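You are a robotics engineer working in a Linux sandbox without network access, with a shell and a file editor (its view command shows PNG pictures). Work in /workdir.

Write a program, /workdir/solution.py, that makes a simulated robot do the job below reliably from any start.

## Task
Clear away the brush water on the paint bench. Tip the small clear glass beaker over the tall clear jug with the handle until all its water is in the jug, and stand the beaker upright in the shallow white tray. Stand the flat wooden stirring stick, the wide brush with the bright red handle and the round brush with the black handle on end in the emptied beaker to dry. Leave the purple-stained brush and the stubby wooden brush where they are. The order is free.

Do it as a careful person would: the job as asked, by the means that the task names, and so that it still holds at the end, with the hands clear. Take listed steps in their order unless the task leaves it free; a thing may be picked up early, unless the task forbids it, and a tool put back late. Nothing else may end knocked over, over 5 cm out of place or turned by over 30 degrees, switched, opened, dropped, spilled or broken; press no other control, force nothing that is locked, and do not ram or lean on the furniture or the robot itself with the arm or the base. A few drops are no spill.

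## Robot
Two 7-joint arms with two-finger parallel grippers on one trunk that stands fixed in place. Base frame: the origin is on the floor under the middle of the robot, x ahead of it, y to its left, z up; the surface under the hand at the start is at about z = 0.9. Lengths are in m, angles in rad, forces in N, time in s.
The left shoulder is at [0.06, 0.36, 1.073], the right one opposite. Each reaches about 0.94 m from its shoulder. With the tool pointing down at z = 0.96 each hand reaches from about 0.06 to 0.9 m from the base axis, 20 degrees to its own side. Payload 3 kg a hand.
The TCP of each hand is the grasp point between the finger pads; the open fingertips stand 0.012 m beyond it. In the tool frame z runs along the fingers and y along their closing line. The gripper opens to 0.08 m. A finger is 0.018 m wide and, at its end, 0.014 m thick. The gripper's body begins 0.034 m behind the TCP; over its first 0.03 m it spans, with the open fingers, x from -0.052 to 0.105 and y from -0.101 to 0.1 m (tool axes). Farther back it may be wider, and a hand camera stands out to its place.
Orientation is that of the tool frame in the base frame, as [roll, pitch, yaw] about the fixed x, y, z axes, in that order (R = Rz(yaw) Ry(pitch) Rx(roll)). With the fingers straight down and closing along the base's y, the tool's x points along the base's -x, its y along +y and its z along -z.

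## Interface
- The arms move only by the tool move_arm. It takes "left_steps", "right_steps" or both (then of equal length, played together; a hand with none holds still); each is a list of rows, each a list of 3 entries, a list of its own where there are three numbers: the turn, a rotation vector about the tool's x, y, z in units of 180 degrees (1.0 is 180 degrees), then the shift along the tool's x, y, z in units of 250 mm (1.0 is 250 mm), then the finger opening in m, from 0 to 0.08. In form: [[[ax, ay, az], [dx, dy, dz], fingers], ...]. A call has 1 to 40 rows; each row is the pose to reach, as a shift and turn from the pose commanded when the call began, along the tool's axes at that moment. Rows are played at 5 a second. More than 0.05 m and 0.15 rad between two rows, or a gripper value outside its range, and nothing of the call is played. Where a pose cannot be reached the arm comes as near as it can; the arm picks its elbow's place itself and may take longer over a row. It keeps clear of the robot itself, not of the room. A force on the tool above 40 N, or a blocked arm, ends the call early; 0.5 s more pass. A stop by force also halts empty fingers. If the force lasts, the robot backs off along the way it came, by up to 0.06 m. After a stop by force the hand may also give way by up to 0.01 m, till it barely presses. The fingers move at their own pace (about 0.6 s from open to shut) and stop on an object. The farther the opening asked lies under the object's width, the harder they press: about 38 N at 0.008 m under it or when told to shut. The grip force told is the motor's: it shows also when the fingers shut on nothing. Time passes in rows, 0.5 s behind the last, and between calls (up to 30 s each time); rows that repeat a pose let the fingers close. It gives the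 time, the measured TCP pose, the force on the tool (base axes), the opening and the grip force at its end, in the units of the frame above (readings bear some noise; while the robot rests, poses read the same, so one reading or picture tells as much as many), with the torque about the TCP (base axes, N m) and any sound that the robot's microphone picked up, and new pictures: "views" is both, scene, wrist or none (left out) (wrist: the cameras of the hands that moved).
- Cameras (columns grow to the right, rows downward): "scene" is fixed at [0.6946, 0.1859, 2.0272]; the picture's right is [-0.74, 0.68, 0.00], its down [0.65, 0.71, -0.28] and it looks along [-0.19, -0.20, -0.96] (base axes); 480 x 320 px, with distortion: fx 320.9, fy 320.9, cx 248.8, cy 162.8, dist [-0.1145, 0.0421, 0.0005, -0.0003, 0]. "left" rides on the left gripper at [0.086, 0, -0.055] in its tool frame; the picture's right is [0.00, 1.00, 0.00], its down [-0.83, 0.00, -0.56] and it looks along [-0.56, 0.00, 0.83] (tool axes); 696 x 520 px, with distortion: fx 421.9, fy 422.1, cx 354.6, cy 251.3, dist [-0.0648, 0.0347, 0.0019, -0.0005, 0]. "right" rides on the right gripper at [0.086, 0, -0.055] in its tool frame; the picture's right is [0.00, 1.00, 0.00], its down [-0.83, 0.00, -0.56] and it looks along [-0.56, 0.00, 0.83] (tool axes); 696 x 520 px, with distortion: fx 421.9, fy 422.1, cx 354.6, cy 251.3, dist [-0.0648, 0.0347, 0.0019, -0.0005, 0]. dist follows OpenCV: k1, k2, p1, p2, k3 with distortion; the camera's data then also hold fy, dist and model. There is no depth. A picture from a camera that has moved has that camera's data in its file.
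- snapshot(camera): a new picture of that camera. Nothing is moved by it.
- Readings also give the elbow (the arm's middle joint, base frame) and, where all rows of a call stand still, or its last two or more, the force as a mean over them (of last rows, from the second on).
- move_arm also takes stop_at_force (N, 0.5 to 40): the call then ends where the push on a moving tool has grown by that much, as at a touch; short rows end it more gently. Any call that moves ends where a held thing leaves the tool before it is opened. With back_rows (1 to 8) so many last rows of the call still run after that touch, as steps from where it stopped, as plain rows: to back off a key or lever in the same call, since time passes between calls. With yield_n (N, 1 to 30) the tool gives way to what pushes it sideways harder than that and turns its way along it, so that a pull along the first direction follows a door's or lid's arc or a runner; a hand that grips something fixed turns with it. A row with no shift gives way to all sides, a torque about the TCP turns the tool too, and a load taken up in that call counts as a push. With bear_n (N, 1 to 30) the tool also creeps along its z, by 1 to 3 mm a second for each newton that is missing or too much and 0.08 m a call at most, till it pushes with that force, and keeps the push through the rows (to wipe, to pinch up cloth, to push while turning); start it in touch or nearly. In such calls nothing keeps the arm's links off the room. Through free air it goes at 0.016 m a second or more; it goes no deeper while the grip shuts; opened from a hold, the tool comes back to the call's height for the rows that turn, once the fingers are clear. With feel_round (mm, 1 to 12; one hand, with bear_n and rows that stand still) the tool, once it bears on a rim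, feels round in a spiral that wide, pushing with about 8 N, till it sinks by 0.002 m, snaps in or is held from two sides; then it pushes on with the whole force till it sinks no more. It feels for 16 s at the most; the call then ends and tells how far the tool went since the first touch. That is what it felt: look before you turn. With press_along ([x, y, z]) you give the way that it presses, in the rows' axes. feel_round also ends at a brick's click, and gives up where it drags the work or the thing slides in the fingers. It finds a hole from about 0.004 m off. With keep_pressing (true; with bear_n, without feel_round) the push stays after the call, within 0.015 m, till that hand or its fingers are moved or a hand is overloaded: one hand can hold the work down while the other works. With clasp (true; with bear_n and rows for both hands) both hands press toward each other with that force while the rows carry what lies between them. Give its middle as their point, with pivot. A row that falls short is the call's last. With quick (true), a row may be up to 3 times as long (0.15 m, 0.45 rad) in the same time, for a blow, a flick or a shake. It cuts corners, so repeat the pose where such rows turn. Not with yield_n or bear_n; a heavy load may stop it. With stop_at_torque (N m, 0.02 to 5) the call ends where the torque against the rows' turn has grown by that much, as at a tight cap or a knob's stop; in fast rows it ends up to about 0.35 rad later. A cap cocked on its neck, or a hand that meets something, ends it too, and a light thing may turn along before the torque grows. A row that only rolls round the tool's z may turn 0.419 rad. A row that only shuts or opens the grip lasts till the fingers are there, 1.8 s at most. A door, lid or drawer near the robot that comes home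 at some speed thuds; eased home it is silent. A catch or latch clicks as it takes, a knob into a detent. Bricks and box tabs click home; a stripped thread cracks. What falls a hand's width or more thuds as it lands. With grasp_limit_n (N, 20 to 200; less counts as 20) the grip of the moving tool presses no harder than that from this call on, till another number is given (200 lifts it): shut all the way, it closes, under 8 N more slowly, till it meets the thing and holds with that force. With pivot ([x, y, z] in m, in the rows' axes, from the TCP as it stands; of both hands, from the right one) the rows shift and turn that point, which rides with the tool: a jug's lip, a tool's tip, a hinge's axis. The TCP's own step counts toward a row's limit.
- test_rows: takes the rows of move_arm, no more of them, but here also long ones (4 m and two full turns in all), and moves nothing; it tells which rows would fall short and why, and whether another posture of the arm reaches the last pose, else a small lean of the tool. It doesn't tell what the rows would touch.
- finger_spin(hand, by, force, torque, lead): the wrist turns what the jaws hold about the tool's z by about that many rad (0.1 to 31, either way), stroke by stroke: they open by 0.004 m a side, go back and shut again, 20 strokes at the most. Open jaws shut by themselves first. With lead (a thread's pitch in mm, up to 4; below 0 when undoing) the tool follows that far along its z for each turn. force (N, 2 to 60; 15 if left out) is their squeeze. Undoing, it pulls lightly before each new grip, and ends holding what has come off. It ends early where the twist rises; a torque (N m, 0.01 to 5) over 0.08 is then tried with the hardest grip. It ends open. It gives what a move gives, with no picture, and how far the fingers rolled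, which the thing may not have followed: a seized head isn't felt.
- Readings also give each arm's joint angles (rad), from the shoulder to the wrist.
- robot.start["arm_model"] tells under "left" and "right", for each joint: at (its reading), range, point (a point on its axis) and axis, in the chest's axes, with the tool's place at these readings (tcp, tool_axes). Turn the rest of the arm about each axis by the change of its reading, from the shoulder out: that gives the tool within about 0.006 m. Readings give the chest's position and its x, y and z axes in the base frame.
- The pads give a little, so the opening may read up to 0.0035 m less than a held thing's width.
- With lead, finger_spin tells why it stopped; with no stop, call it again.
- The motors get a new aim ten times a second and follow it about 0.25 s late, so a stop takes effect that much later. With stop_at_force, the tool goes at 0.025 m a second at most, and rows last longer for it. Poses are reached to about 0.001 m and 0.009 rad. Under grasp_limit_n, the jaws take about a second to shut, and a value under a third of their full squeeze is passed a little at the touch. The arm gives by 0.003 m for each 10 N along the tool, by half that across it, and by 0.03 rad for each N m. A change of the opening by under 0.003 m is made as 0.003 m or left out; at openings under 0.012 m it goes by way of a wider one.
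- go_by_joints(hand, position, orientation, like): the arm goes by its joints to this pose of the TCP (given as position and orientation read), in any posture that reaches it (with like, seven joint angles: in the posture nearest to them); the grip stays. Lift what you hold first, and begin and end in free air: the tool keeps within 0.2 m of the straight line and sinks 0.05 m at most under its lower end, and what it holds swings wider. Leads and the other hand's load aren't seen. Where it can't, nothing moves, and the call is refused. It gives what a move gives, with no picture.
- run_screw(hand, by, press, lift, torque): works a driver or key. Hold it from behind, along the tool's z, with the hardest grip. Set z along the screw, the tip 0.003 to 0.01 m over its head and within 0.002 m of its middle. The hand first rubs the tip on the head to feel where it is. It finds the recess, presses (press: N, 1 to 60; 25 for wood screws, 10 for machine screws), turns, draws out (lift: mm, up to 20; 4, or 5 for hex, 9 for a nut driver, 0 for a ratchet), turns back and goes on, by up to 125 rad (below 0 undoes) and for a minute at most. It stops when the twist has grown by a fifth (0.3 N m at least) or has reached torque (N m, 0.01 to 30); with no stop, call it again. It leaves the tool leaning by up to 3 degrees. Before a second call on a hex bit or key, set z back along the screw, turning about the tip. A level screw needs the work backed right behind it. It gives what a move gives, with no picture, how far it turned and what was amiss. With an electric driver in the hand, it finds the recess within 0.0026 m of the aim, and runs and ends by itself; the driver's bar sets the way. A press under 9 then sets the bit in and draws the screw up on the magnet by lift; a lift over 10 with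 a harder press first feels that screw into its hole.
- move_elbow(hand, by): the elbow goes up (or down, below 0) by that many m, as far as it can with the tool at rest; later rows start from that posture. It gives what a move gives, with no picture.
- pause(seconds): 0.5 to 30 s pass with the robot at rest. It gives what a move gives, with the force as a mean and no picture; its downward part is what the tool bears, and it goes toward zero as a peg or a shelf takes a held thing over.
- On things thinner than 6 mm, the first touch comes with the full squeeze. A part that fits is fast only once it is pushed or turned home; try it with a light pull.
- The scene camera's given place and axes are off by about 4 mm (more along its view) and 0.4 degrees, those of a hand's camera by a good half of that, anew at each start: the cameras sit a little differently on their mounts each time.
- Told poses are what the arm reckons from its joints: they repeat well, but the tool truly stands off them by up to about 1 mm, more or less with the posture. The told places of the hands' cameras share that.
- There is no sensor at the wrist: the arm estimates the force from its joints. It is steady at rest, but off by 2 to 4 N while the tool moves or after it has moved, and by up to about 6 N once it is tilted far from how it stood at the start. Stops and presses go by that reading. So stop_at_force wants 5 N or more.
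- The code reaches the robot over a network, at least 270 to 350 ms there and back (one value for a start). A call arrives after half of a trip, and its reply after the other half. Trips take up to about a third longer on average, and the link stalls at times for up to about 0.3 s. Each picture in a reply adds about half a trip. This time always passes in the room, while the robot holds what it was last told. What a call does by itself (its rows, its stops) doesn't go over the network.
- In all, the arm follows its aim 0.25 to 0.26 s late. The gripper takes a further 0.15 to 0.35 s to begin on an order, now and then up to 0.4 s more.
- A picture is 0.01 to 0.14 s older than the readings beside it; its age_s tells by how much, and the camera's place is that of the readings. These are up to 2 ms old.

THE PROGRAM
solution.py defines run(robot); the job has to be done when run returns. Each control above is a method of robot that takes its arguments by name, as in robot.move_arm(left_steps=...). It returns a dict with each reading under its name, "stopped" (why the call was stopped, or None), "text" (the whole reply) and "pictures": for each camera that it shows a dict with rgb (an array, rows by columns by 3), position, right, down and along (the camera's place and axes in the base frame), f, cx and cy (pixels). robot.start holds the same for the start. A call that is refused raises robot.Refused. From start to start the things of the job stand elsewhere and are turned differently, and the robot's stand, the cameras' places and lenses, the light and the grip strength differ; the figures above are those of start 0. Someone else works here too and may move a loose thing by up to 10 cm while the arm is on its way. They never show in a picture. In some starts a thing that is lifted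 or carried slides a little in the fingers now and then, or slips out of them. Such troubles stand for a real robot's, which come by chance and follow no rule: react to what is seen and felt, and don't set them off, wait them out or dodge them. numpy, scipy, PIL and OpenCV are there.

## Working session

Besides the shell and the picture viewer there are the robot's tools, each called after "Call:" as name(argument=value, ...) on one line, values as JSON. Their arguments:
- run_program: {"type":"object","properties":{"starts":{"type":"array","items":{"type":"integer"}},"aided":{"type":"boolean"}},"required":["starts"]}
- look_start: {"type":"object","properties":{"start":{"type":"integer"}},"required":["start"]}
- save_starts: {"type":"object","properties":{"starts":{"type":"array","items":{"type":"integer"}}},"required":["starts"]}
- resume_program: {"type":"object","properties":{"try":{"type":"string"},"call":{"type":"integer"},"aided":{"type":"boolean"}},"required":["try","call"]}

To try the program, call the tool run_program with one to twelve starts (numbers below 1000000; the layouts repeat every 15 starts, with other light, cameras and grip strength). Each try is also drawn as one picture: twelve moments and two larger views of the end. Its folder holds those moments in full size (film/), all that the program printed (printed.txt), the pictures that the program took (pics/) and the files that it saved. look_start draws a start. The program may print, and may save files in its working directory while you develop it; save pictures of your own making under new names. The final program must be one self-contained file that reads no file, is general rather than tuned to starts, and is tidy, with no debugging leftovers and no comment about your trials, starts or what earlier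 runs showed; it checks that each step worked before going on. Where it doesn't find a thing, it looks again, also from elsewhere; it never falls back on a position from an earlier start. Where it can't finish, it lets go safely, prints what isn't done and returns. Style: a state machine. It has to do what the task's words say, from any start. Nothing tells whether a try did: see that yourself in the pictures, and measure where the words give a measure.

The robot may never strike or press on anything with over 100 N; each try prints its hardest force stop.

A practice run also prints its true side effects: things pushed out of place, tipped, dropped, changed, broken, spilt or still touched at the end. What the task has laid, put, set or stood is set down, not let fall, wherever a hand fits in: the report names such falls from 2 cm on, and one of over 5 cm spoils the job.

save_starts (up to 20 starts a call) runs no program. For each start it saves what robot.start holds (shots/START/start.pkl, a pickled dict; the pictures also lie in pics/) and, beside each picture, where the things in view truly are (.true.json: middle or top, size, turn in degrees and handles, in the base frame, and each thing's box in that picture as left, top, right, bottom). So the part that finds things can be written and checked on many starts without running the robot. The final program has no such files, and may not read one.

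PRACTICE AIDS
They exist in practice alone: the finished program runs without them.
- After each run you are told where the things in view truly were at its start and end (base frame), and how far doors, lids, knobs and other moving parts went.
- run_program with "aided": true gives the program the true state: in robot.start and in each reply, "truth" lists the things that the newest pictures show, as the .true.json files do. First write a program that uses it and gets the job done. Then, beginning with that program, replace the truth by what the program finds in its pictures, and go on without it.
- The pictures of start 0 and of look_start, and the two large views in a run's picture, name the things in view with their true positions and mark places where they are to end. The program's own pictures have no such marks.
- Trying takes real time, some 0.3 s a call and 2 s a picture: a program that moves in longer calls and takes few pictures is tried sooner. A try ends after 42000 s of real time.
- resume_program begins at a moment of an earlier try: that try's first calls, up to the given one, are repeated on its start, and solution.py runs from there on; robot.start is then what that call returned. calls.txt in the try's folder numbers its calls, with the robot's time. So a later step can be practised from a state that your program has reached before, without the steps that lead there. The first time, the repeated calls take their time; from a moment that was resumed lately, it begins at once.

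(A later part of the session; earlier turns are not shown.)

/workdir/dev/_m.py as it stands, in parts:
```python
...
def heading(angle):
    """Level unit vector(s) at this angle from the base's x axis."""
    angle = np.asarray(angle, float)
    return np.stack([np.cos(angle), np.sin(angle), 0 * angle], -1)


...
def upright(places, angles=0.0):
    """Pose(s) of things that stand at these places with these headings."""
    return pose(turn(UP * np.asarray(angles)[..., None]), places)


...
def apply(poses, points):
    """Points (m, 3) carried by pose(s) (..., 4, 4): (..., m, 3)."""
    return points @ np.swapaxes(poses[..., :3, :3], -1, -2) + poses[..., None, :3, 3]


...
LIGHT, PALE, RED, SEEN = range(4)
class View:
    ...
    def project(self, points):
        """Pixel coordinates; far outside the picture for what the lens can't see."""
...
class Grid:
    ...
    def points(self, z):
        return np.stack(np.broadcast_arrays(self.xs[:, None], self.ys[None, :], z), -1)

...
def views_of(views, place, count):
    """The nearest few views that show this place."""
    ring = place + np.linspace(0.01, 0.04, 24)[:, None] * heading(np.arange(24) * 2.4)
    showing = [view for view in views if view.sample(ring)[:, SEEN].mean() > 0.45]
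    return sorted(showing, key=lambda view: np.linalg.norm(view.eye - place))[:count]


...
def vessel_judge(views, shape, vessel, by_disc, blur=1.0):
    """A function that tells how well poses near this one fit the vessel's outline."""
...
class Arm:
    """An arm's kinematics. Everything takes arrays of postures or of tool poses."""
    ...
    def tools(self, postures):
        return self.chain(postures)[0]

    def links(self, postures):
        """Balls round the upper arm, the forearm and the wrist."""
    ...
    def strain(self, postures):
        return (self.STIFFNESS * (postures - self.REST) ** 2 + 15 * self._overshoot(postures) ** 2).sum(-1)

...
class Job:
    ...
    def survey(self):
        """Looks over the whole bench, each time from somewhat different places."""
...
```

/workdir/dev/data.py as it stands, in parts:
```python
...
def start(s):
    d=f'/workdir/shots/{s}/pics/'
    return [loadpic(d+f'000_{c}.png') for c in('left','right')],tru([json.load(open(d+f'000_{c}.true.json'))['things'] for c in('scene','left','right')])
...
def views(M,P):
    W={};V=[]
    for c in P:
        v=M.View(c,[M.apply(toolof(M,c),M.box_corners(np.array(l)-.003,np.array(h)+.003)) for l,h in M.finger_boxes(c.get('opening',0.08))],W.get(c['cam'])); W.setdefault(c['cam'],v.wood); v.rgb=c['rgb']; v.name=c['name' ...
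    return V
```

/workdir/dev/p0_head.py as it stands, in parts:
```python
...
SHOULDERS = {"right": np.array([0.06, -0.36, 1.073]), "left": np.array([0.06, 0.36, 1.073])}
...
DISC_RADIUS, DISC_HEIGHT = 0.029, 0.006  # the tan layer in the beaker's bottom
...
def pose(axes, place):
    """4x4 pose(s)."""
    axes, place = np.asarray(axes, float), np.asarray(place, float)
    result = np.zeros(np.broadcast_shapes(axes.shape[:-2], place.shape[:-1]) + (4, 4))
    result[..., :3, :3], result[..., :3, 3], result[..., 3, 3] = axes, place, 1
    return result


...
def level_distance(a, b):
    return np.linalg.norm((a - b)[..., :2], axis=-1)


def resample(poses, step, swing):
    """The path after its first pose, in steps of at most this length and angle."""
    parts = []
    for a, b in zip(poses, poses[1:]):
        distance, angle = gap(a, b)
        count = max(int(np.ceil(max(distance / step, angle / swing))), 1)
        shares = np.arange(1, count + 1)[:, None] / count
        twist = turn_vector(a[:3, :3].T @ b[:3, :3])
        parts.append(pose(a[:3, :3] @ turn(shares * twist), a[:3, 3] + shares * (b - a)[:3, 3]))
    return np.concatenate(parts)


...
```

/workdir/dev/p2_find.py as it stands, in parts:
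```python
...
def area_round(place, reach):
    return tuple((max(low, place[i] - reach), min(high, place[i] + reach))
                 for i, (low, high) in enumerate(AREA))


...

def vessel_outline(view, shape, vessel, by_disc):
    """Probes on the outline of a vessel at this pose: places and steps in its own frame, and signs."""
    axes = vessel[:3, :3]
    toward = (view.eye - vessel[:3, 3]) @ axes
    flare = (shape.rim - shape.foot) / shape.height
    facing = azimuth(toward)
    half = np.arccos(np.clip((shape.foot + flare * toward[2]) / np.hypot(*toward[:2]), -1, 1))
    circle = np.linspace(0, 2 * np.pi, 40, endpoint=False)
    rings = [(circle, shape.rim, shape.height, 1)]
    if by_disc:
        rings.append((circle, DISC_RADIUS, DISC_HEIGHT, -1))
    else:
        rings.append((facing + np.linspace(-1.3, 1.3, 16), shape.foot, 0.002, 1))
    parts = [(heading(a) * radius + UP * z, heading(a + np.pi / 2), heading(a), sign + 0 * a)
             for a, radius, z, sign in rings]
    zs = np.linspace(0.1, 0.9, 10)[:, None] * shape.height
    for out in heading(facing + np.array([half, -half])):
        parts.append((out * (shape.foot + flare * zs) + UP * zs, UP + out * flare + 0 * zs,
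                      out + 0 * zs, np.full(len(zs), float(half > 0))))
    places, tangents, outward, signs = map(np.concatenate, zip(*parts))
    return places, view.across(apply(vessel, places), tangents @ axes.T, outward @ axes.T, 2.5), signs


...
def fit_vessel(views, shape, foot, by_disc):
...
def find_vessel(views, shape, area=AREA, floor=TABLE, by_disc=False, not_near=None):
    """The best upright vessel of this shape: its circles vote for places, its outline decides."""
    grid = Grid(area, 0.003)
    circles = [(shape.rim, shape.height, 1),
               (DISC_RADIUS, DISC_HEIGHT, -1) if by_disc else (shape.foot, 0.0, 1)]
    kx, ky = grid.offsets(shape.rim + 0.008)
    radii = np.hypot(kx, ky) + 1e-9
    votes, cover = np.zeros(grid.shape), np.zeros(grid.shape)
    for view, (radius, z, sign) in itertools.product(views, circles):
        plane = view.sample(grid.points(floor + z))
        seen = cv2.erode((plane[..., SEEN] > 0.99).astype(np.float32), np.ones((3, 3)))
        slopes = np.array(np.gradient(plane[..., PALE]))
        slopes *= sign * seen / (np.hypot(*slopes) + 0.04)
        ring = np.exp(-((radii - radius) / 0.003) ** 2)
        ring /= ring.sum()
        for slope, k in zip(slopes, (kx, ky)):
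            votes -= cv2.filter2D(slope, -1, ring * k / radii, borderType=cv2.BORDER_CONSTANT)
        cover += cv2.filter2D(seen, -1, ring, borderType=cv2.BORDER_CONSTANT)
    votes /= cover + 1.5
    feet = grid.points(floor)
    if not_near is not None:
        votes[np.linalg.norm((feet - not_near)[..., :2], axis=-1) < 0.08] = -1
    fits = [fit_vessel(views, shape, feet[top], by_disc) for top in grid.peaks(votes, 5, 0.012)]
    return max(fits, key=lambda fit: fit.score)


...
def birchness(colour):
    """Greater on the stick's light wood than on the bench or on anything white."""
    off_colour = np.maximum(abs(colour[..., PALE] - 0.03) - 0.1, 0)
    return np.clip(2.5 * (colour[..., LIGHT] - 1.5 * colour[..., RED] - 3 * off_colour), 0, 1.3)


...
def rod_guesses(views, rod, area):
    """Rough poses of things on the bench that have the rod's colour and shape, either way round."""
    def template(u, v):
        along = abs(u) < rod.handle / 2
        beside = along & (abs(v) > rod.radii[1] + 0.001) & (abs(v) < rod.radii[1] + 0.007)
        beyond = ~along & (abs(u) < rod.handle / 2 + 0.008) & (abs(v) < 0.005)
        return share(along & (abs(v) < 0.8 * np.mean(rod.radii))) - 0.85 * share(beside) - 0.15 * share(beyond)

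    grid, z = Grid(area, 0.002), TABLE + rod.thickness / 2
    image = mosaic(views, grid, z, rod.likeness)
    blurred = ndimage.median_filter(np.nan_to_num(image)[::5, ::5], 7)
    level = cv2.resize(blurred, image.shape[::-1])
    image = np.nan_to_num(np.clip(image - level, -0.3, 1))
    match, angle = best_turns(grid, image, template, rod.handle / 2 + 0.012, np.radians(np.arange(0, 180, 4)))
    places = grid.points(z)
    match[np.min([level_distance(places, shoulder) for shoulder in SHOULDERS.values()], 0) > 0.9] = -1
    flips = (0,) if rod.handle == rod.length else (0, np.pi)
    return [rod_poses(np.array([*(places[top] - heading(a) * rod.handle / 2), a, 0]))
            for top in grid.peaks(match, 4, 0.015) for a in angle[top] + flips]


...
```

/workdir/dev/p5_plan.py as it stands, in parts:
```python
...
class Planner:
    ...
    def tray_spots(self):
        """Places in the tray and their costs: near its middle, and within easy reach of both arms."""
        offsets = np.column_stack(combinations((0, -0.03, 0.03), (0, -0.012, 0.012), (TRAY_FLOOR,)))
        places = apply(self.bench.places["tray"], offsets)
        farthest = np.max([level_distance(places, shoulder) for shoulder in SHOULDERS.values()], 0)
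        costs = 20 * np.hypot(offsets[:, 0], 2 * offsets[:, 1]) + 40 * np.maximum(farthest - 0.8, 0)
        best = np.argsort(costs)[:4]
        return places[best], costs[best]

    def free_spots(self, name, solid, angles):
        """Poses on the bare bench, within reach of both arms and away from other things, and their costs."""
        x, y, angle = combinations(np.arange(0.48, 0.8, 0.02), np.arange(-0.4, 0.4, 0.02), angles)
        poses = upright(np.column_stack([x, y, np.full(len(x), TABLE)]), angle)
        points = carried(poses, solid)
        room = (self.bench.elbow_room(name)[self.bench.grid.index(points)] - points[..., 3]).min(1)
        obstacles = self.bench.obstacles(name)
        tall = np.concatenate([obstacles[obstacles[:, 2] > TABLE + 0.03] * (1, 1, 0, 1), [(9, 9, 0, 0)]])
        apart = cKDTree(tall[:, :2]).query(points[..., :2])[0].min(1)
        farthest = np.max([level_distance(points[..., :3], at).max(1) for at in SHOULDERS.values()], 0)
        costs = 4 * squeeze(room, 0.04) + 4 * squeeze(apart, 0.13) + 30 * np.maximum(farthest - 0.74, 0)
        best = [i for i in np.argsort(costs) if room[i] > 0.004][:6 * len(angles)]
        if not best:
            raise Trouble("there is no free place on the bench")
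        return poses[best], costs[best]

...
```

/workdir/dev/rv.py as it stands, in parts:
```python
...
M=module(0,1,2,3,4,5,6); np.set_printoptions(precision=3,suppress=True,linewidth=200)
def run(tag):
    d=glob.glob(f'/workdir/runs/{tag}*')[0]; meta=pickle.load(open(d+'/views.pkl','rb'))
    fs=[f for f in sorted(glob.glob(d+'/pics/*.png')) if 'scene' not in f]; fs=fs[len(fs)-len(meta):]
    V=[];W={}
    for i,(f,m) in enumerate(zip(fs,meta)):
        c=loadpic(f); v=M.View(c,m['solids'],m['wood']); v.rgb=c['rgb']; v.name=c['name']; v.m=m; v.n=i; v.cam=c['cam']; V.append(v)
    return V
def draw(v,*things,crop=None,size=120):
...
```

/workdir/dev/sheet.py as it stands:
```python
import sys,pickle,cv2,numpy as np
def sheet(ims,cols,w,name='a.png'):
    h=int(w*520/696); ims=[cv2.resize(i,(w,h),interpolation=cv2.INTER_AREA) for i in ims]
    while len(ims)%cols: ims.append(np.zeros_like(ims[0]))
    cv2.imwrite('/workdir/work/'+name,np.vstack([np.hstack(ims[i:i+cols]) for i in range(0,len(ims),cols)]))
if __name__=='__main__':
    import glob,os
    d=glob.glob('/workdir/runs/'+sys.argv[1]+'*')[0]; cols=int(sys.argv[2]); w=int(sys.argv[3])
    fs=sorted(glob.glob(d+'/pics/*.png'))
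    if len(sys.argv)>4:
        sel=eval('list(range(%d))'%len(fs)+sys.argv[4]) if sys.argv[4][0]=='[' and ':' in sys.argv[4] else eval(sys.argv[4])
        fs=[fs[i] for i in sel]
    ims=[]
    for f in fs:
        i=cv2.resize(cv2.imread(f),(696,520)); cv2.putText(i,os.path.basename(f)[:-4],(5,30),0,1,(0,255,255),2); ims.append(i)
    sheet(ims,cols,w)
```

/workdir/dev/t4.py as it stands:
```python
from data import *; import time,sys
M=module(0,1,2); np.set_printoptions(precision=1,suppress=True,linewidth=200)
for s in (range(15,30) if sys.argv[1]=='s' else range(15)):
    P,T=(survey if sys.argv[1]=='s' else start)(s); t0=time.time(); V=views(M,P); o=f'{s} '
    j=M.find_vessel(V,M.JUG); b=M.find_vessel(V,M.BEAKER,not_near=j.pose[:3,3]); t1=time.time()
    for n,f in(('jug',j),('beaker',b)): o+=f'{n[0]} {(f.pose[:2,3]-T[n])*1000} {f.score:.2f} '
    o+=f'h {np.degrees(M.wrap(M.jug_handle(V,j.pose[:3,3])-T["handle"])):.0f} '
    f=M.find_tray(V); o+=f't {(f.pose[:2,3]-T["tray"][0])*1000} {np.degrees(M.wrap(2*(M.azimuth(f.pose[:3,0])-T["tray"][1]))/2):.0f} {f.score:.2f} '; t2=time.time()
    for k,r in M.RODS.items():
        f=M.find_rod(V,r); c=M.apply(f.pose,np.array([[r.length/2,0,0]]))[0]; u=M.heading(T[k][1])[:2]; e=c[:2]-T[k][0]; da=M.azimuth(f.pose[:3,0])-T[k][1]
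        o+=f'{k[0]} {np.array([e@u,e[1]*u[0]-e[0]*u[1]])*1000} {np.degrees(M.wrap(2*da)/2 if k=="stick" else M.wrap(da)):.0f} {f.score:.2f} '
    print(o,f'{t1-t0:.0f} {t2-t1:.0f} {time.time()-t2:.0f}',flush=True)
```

```bash
cd /workdir/dev; python3 - <<'EOF'
def sub(f,*pairs):
    s=open(f).read()
    for a,b in pairs:
        assert s.count(a)==1,(f,a,s.count(a)); s=s.replace(a,b)
    open(f,'w').write(s)
open('ed.py','w').write('''def sub(f,*pairs):
    s=open(f).read()
    for a,b in pairs:
        assert s.count(a)==1,(f,a,s.count(a)); s=s.replace(a,b)
    open(f,'w').write(s)
''')
sub('p2_find.py',
('''    off_colour = np.maximum(abs(colour[..., PALE] - 0.03) - 0.1, 0)
    return np.clip(2.5 * (colour[..., LIGHT] - 1.5 * colour[..., RED] - 3 * off_colour), 0, 1.3)''',
'''    off_colour = np.maximum(abs(colour[..., PALE]) - 0.1, 0)
    return np.clip(5 * (colour[..., LIGHT] - 1.5 * colour[..., RED] - 3 * off_colour - 0.05), 0, 1.3)'''),
('''def vessel_outline(view, shape, vessel, by_disc):
    """Probes on the outline of a vessel at this pose: places and steps in its own frame, and signs."""''',
'''def vessel_outline(view, shape, vessel, by_disc):
    """Probes on the outline of a vessel at this pose: their places in its frame, their steps and their signs.

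    Against white the glass hardly shows, so there the tan disc in its bottom counts most.
    """'''),
('''    circle = np.linspace(0, 2 * np.pi, 40, endpoint=False)
    rings = [(circle, shape.rim, shape.height, 1)]
    if by_disc:
        rings.append((circle, DISC_RADIUS, DISC_HEIGHT, -1))''',
'''    rings = [(np.arange(40) * np.pi / 20, shape.rim, shape.height, 1)]
    if by_disc:
        rings.append((np.arange(120) * np.pi / 60, DISC_RADIUS, DISC_HEIGHT, -1))'''),
('''    feet = grid.points(floor)
    if not_near is not None:
        votes[np.linalg.norm((feet - not_near)[..., :2], axis=-1) < 0.08] = -1''',
'''    feet = grid.points(floor)
    votes[shoulder_distances(feet).min(0) > 0.97] = -1
    if not_near is not None:
        votes[level_distance(feet, not_near) < 0.08] = -1'''),
("match[np.min([level_distance(places, shoulder) for shoulder in SHOULDERS.values()], 0) > 0.9] = -1","match[shoulder_distances(places).min(0) > 0.9] = -1"),
)
sub('p0_head.py',('''def resample(''','''def shoulder_distances(points):
    return np.array([level_distance(points, shoulder) for shoulder in SHOULDERS.values()])


def resample('''))
sub('p5_plan.py',
("farthest = np.max([level_distance(places, shoulder) for shoulder in SHOULDERS.values()], 0)","farthest = shoulder_distances(places).max(0)"),
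("farthest = np.max([level_distance(points[..., :3], at).max(1) for at in SHOULDERS.values()], 0)","farthest = shoulder_distances(points[..., :3]).max((0, 2))"),
)
EOF
cat > t10.py <<'EOF'
from rv import *
V=run('008'); P=V[20].m['places']; S=V[22:32]
f=M.find_vessel(S,M.BEAKER,M.area_round(P['tray'][:3,3],.1),.904,True); print(f.score,f.pose[:3,3])
print(M.find_vessel(S,M.BEAKER,not_near=P['jug'][:3,3]).score)
for i in (19,22,23,28,29,30):
    f=M.fit_vessel([V[i]],M.BEAKER,np.array([.570,.255,.904]),True); print(i,f.score,f.pose[:3,3])
for s in range(15,30):
    Pp,T=survey(s); W=views(M,Pp)
    print(round(M.find_vessel(W,M.BEAKER,M.area_round(T['tray'][0],.1),.904,True).score,2),end=' ')
A=M.Arm(pickle.load(open('/workdir/shots/0/start.pkl','rb')),'right')
for q in ([-0.75,-0.1,0,1.75,0,1.4,-0.8],[-.7,-.5,0,1.9,0,1.7,-.8],[-.6,-.45,0,1.9,0,1.65,-.8],[-.6,-.5,0,1.85,0,1.75,-.8],[-.6,-.3,0,1.6,0,1.8,-.8]):
    T=A.tools(np.array(q)); print(q,T[:3,3],T[:3,2],A.strain(np.array(q)),A.links(np.array(q))[3])
print(A.low,A.high)
sheet([draw(V[i]) for i in (12,13,15,16,17,18)],2,800)
EOF
python3 t10.py; OMP_NUM_THREADS=1 python3 t4.py s
```

```text
0.6101569338224111 [0.569 0.255 0.904]
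0.6092410268877212
19 0.7453891252206913 [0.572 0.26  0.904]
22 0.5608796878235535 [0.569 0.257 0.904]
23 0.7468699846119664 [0.57  0.255 0.904]
28 0.6452755717568459 [0.569 0.252 0.904]
29 0.7092016275733738 [0.568 0.251 0.904]
30 0.5902891266306786 [0.568 0.254 0.904]
0.21 0.25 0.26 0.23 0.27 0.17 0.24 0.28 0.21 0.24 0.29 0.26 0.22 0.15 0.21 [-0.75, -0.1, 0, 1.75, 0, 1.4, -0.8] [ 0.46  -0.733  1.249] [ 0.067 -0.062 -0.996] 0.23412499999999997 [ 0.097 -0.395  1.396  0.095]
[-0.7, -0.5, 0, 1.9, 0, 1.7, -0.8] [ 0.352 -0.606  1.333] [ 0.032 -0.027 -0.999] 0.31499999999999995 [-0.    -0.309  1.39   0.095]
[-0.6, -0.45, 0, 1.9, 0, 1.65, -0.8] [ 0.394 -0.589  1.318] [ 0.034 -0.023 -0.999] 0.25137499999999996 [ 0.008 -0.324  1.393  0.095]
[-0.6, -0.5, 0, 1.85, 0, 1.75, -0.8] [ 0.369 -0.571  1.351] [ 0.034 -0.023 -0.999] 0.27375 [-0.005 -0.315  1.39   0.095]
[-0.6, -0.3, 0, 1.6, 0, 1.8, -0.8] [ 0.415 -0.603  1.378] [ 0.034 -0.023 -0.999] 0.23299999999999998 [ 0.048 -0.352  1.399  0.095]
[-2.782 -1.648 -2.782  0.65  -2.782 -0.496 -3.568] [2.782 1.648 2.782 2.957 2.782 2.6   1.997]
15 j [0.3 2.1] 0.50 b [ 0.5 -1.7] 0.87 h 0 t [-1.5  2. ] 0 1.36 s [-0.8 -1. ] 0 0.66 w [-1.  -0.5] -0 0.76 r [-2.8 -2.1] -0 0.88  2 0 5
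16 j [0.8 0.5] 0.66 b [-2.6 -1.2] 0.79 h 0 t [-0.5  1. ] 0 1.27 s [-0.1 -0.5] 0 0.76 w [-0.4  0.6] -0 0.86 r [-2.   1.2] 0 0.83  2 0 4
17 j [ 1.2 -2.3] 0.51 b [ 1.1 -3.2] 0.75 h 4 t [-4.5 -1. ] -0 1.30 s [-1.6 -1.6] -0 0.70 w [2.1 0.9] -1 0.85 r [1.7 1.4] 0 0.79  2 0 3
18 j [-2.4  2.5] 0.65 b [-4.9  1.3] 0.78 h 0 t [-6.   2.5] 1 1.29 s [ 3.4 -0.9] 0 0.79 w [-0.2 -2.4] 0 0.89 r [ 1.2 -1. ] 0 0.87  1 0 3
19 j [ 1.3 -2.7] 0.71 b [ 0.8 -1.1] 0.79 h 3 t [-2.5  1. ] 0 1.25 s [-2.1  1.5] -0 0.59 w [ 0.8 -0.1] 0 0.74 r [ 1.5 -0.7] -1 0.87  1 0 3
20 j [-0.8  1.6] 0.64 b [1.5 0.4] 0.83 h 0 t [-2. -2.] 1 1.26 s [0.5 1.3] -0 0.63 w [2.9 0.5] 0 0.85 r [-2.8 -0.8] 0 0.86  2 0 5
21 j [-2.4 -0.3] 0.67 b [-1.7  1. ] 0.83 h 0 t [-1.5  0. ] -1 1.28 s [ 1.  -1.1] 0 0.59 w [-0.6  2.7] -0 0.83 r [0.7 1.3] -1 0.84  2 0 5
22 j [ 1.7 -1.4] 0.57 b [-1.6 -3.1] 0.75 h -4 t [-0.5  0.5] 0 1.30 s [0.7 0.8] 0 0.66 w [ 3.7 -0.1] -0 0.89 r [ 3.6 -1.5] -0 0.84  2 0 5
23 j [-0.8  4.7] 0.54 b [-0.6  3. ] 0.90 h 3 t [-1. -2.] 1 1.07 s [ 0.3 -0.7] 0 0.59 w [-0.  -2.4] 0 0.88 r [ 0.2 -3.4] -0 0.88  2 0 4
24 j [0.3 2.4] 0.68 b [-0.7  0.4] 0.80 h 0 t [ 1. -1.] -0 1.36 s [-1.4  0.9] -0 0.69 w [ 1.4 -0.9] -0 0.86 r [ 1.  -1.6] -0 0.88  1 0 5
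25 j [ 0.9 -2.7] 0.59 b [ 1.6 -1.6] 0.81 h -2 t [-3.  0.] -1 1.31 s [0.8 1.6] 0 0.61 w [ 0.5 -1.3] 0 0.67 r [ 0.3 -1.9] 0 0.82  2 0 3
26 j [-1.6  2.3] 0.57 b [-0.1 -0.2] 0.84 h -1 t [-4.  -2.5] -0 1.19 s [3.3 2.5] 0 0.72 w [ 1.  -0.2] 0 0.85 r [-0.7  0.4] -0 0.84  1 0 3
27 j [1.9 1.5] 0.84 b [-0.7  0.3] 0.87 h -1 t [0.  1.5] -0 1.28 s [-0.5 -1. ] 0 0.84 w [-0.1  0.6] 0 0.90 r [ 0.7 -0.4] -0 0.78  1 0 5
28 j [-0.2  0.6] 0.72 b [-0.9 -4.1] 0.85 h 0 t [-1.  0.] 0 1.26 s [-1.3 -0.6] -0 0.65 w [ 2.9 -1.7] 0 0.88 r [-4.7  1.8] 1 0.87  2 0 5
29 j [-1.2 -1. ] 0.61 b [-0.9 -2. ] 0.75 h -1 t [-0.5 -0.5] -0 1.33 s [2.4 0.5] 0 0.65 w [2.6 0.9] 0 0.86 r [2.3 2.5] 1 0.86  2 0 5
```

View /workdir/work/a.png

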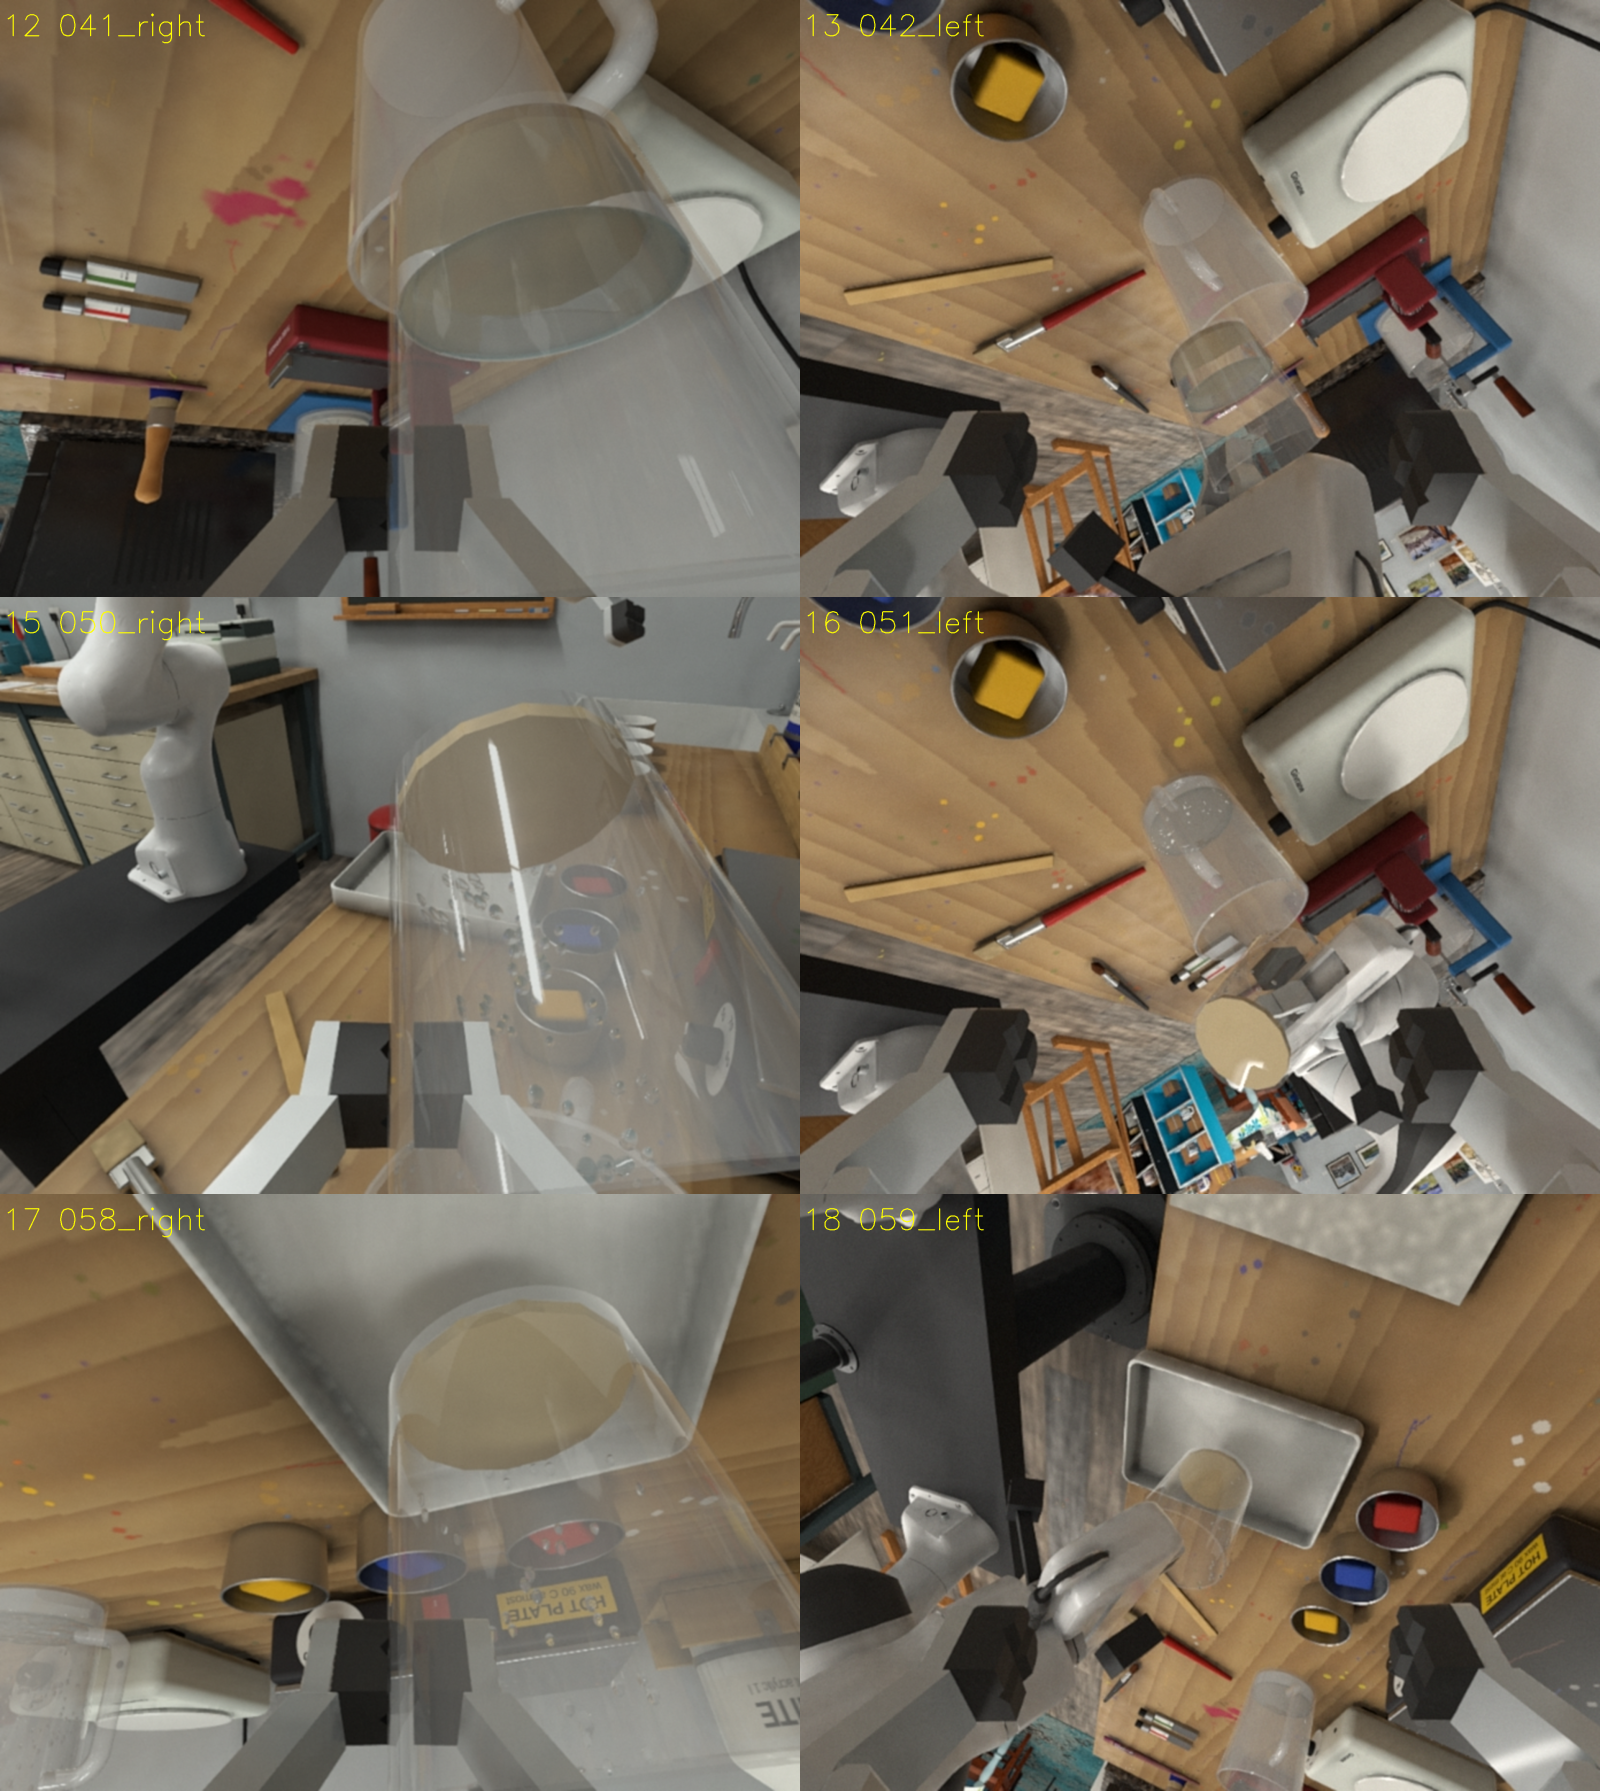

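```bash
cd /workdir/dev; cat > t10.py <<'EOF'
from rv import *
V=run('008'); P=V[20].m['places']; S=V[22:32]
f=M.find_vessel(S,M.BEAKER,not_near=P['jug'][:3,3]); print(f.score,f.pose[:3,3])
ims=[]
for i in (12,15,17):
    v=V[i]; h,n,g=v.m['hold']; B=v.m['tools'][h]@np.linalg.inv(g); im=cv2.resize(v.rgb[...,::-1].copy(),None,fx=2,fy=2)
    a=np.linspace(0,6.28,60)
    for r,z,c in((.029,.006,(0,255,0)),(.033,0,(255,0,255)),(.0405,.09,(255,255,0))):
        for p in v.project(M.apply(B,M.heading(a)*r+[0,0,z])): cv2.circle(im,tuple((p*2+.5).astype(int)),2,c,-1)
    ims.append(im[50:800,500:1392]); 
    x=np.clip(v.image[...,1]*400+40,0,255).astype(np.uint8); ims.append(cv2.resize(np.dstack([x]*3),None,fx=2,fy=2)[50:800,500:1392])
sheet(ims,2,700)
EOF
python3 t10.py
```

```text
0.6092410268877212 [ 0.906 -0.436  0.9  ]
```

View /workdir/work/a.png

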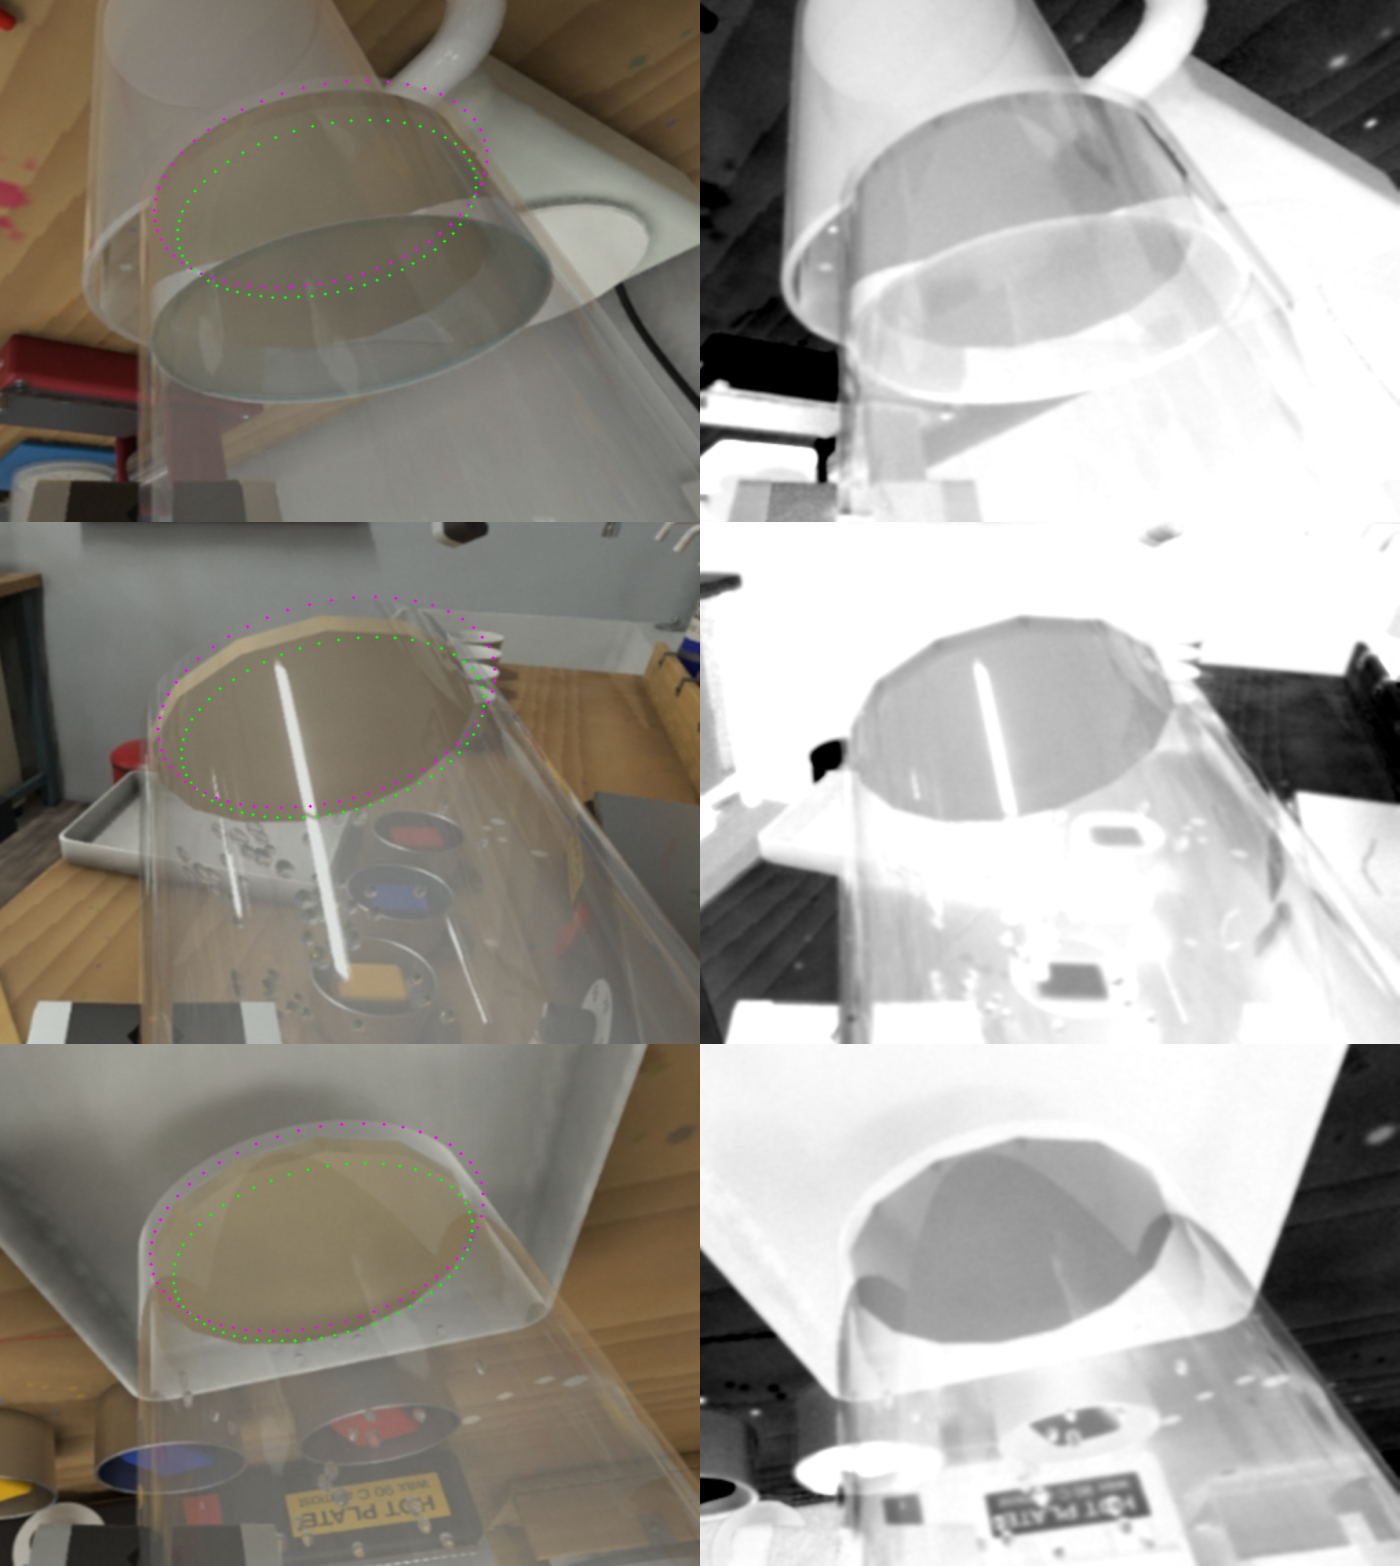

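```bash
cd /workdir/dev; cat > t10.py <<'EOF'
from rv import *
V=run('008')
B0=np.array([.704,-.27,.93]); B1=np.array([.57,.255,.93])
ims=[draw(V[10],crop=B0,size=130),draw(V[11],crop=B0,size=190),draw(V[2],crop=B0,size=70),draw(V[13],crop=np.array([.715,-.068,1.09]),size=70),draw(V[18],crop=np.array([.569,.25,.98]),size=70),draw(V[19],crop=B1,size=70),
 draw(V[16],crop=np.array([.742,-.112,.95]),size=70),draw(V[24],crop=np.array([.742,-.112,.95]),size=90),draw(V[25],crop=np.array([.742,-.112,.95]),size=90)]
sheet(ims,3,600)
EOF
python3 t10.py; grep -o '"name": "glue size beaker"[^}]*}' /workdir/shots/0/pics/000_scene.true.json | head -2; python3 -c "
import json
for t in json.load(open('/workdir/shots/0/pics/000_scene.true.json'))['things']: print(t)" | cut -c1-220
```

```text
"name": "glue size beaker", "centre": [0.705, -0.27, 0.945], "size": [0.08, 0.078, 0.09], "yaw": 8.0, "tilt": 0, "foot_top_z": [0.9, 0.99], "box": [146, 145, 173, 172]}
{'name': 'glue size beaker', 'centre': [0.705, -0.27, 0.945], 'size': [0.08, 0.078, 0.09], 'yaw': 8.0, 'tilt': 0, 'foot_top_z': [0.9, 0.99], 'box': [146, 145, 173, 172]}
{'name': 'water jug', 'centre': [0.742, -0.091, 0.97], 'size': [0.145, 0.101, 0.14], 'yaw': 90.0, 'tilt': 0, 'foot_top_z': [0.9, 1.04], 'handles': [[0.741, -0.026, 0.98]], 'box': [158, 178, 199, 220]}
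{'name': 'white paint tray', 'top': [0.57, 0.251, 0.903], 'size': [0.18, 0.12], 'yaw': -177.0}
{'name': 'stirring stick', 'centre': [0.563, -0.005, 0.902], 'size': [0.16, 0.016, 0.005], 'yaw': 139.0, 'tilt': 0, 'foot_top_z': [0.9, 0.905], 'box': [218, 187, 263, 192]}
{'name': 'size beaker', 'top': [0.705, -0.27, 0.904], 'size': [0.045, 0.045], 'yaw': 8.0}
{'name': 'wide wash brush', 'centre': [0.58, -0.118, 0.907], 'size': [0.19, 0.019, 0.015], 'yaw': 166.0, 'tilt': 0, 'foot_top_z': [0.9, 0.915], 'box': [193, 156, 241, 182]}
{'name': 'big round brush', 'centre': [0.508, -0.331, 0.907], 'size': [0.21, 0.014, 0.015], 'yaw': 77.0, 'tilt': 0, 'foot_top_z': [0.9, 0.915], 'box': [181, 96, 207, 141]}
{'name': 'paint tray', 'centre': [0.57, 0.251, 0.912], 'size': [0.2, 0.14, 0.025], 'yaw': -177.0, 'tilt': 0, 'foot_top_z': [0.9, 0.925], 'box': [256, 210, 324, 281]}
```

View /workdir/work/a.png

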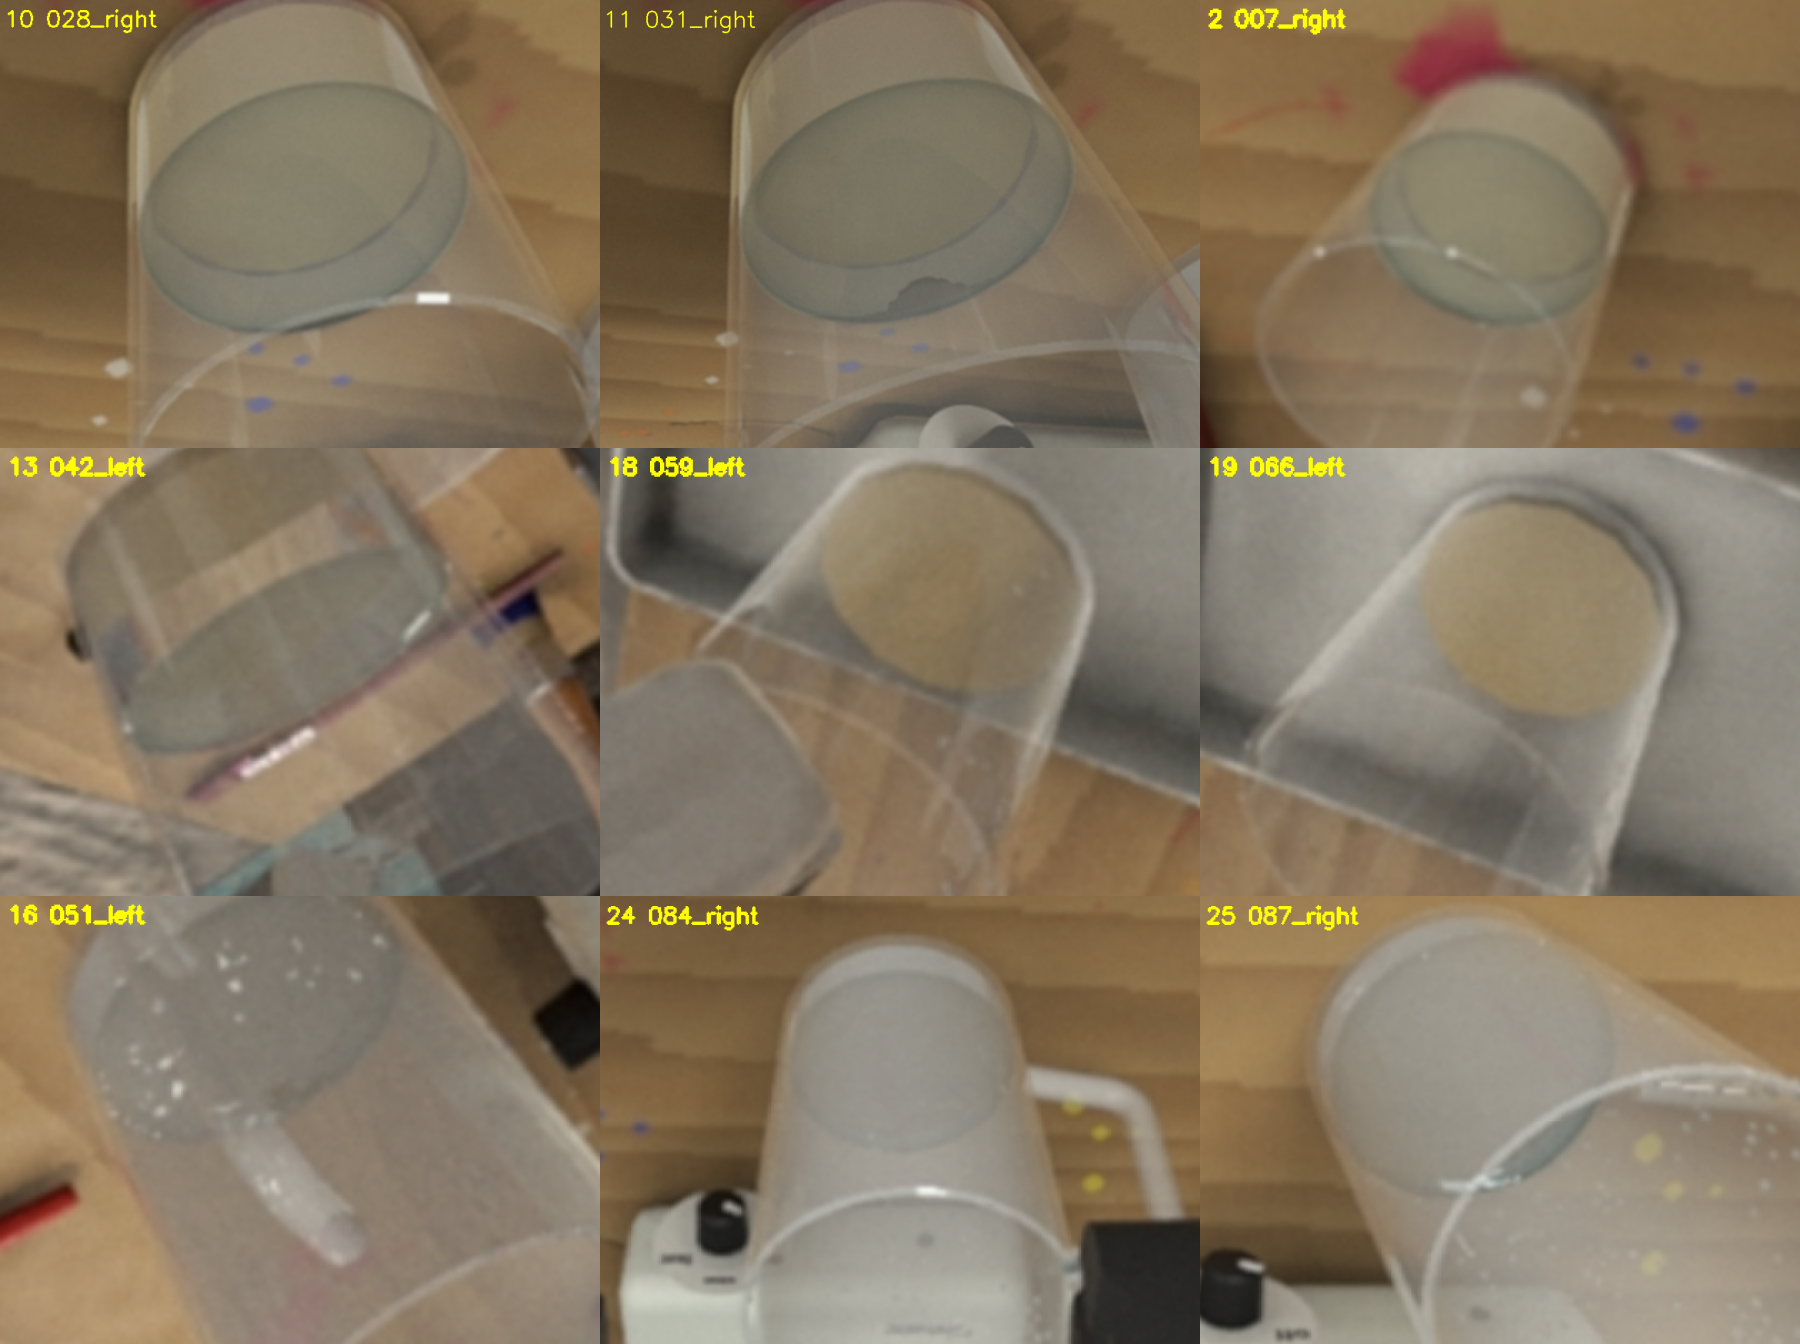

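```bash
cd /workdir/dev; cat > t10.py <<'EOF'
from rv import *
V=run('008'); S=V[22:32]; B=M.upright(np.array([.906,-.436,.9]))
vs=M.views_of(S,B[:3,3]+[0,0,.045],5); print([v.n for v in vs],[round(M.vessel_judge([v],M.BEAKER,B,False)(B[None])[0],2) for v in vs])
sheet([draw(v,('beaker',B),crop=B[:3,3]+[0,0,.04],size=120) for v in vs],3,500)
for s in range(15,30):
    P,T=survey(s); W=views(M,P); j=np.r_[T['jug'],.9]; b=np.r_[T['beaker'],.9]
    f=M.find_vessel(W,M.BEAKER,not_near=np.array([b])[0]); 
    print(s,round(f.score,2),f.pose[:2,3],'jug' if M.level_distance(f.pose[:3,3],j)<.05 else '',end=' | ')
    f=M.find_vessel(W,M.JUG,not_near=j); print(round(f.score,2),f.pose[:2,3],'beaker' if M.level_distance(f.pose[:3,3],b)<.05 else '')
EOF
python3 t10.py
```

```text
[26, 24, 29] [np.float64(0.47), np.float64(0.27), np.float64(0.57)]
15 0.52 [ 0.902 -0.441]  | 0.3 [ 0.89  -0.651] 
16 0.55 [ 0.947 -0.441]  | 0.39 [ 0.941 -0.646] 
17 0.47 [ 0.897 -0.342]  | 0.34 [0.64  0.578] 
18 0.5 [ 0.896 -0.438]  | 0.34 [0.515 0.482] 
19 0.59 [ 0.946 -0.443]  | 0.39 [ 0.941 -0.647] 
20 0.54 [ 0.905 -0.388]  | 0.33 [0.522 0.523] 
21 0.59 [ 0.952 -0.439]  | 0.4 [ 0.948 -0.646] 
22 0.51 [ 0.892 -0.443]  | 0.32 [ 0.883 -0.651] 
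23 0.58 [ 0.901 -0.436]  | 0.34 [ 0.89  -0.641] 
24 0.53 [ 0.894 -0.391]  | 0.32 [ 0.885 -0.596] 
25 0.54 [ 0.896 -0.341]  | 0.35 [0.52  0.581] 
26 0.51 [0.723 0.609]  | 0.35 [0.52  0.523] 
27 0.48 [ 0.892 -0.44 ]  | 0.27 [ 0.863 -0.173] 
28 0.53 [ 0.899 -0.394]  | 0.31 [ 0.888 -0.604] 
29 0.52 [ 0.891 -0.342]  | 0.29 [0.644 0.583] 
```

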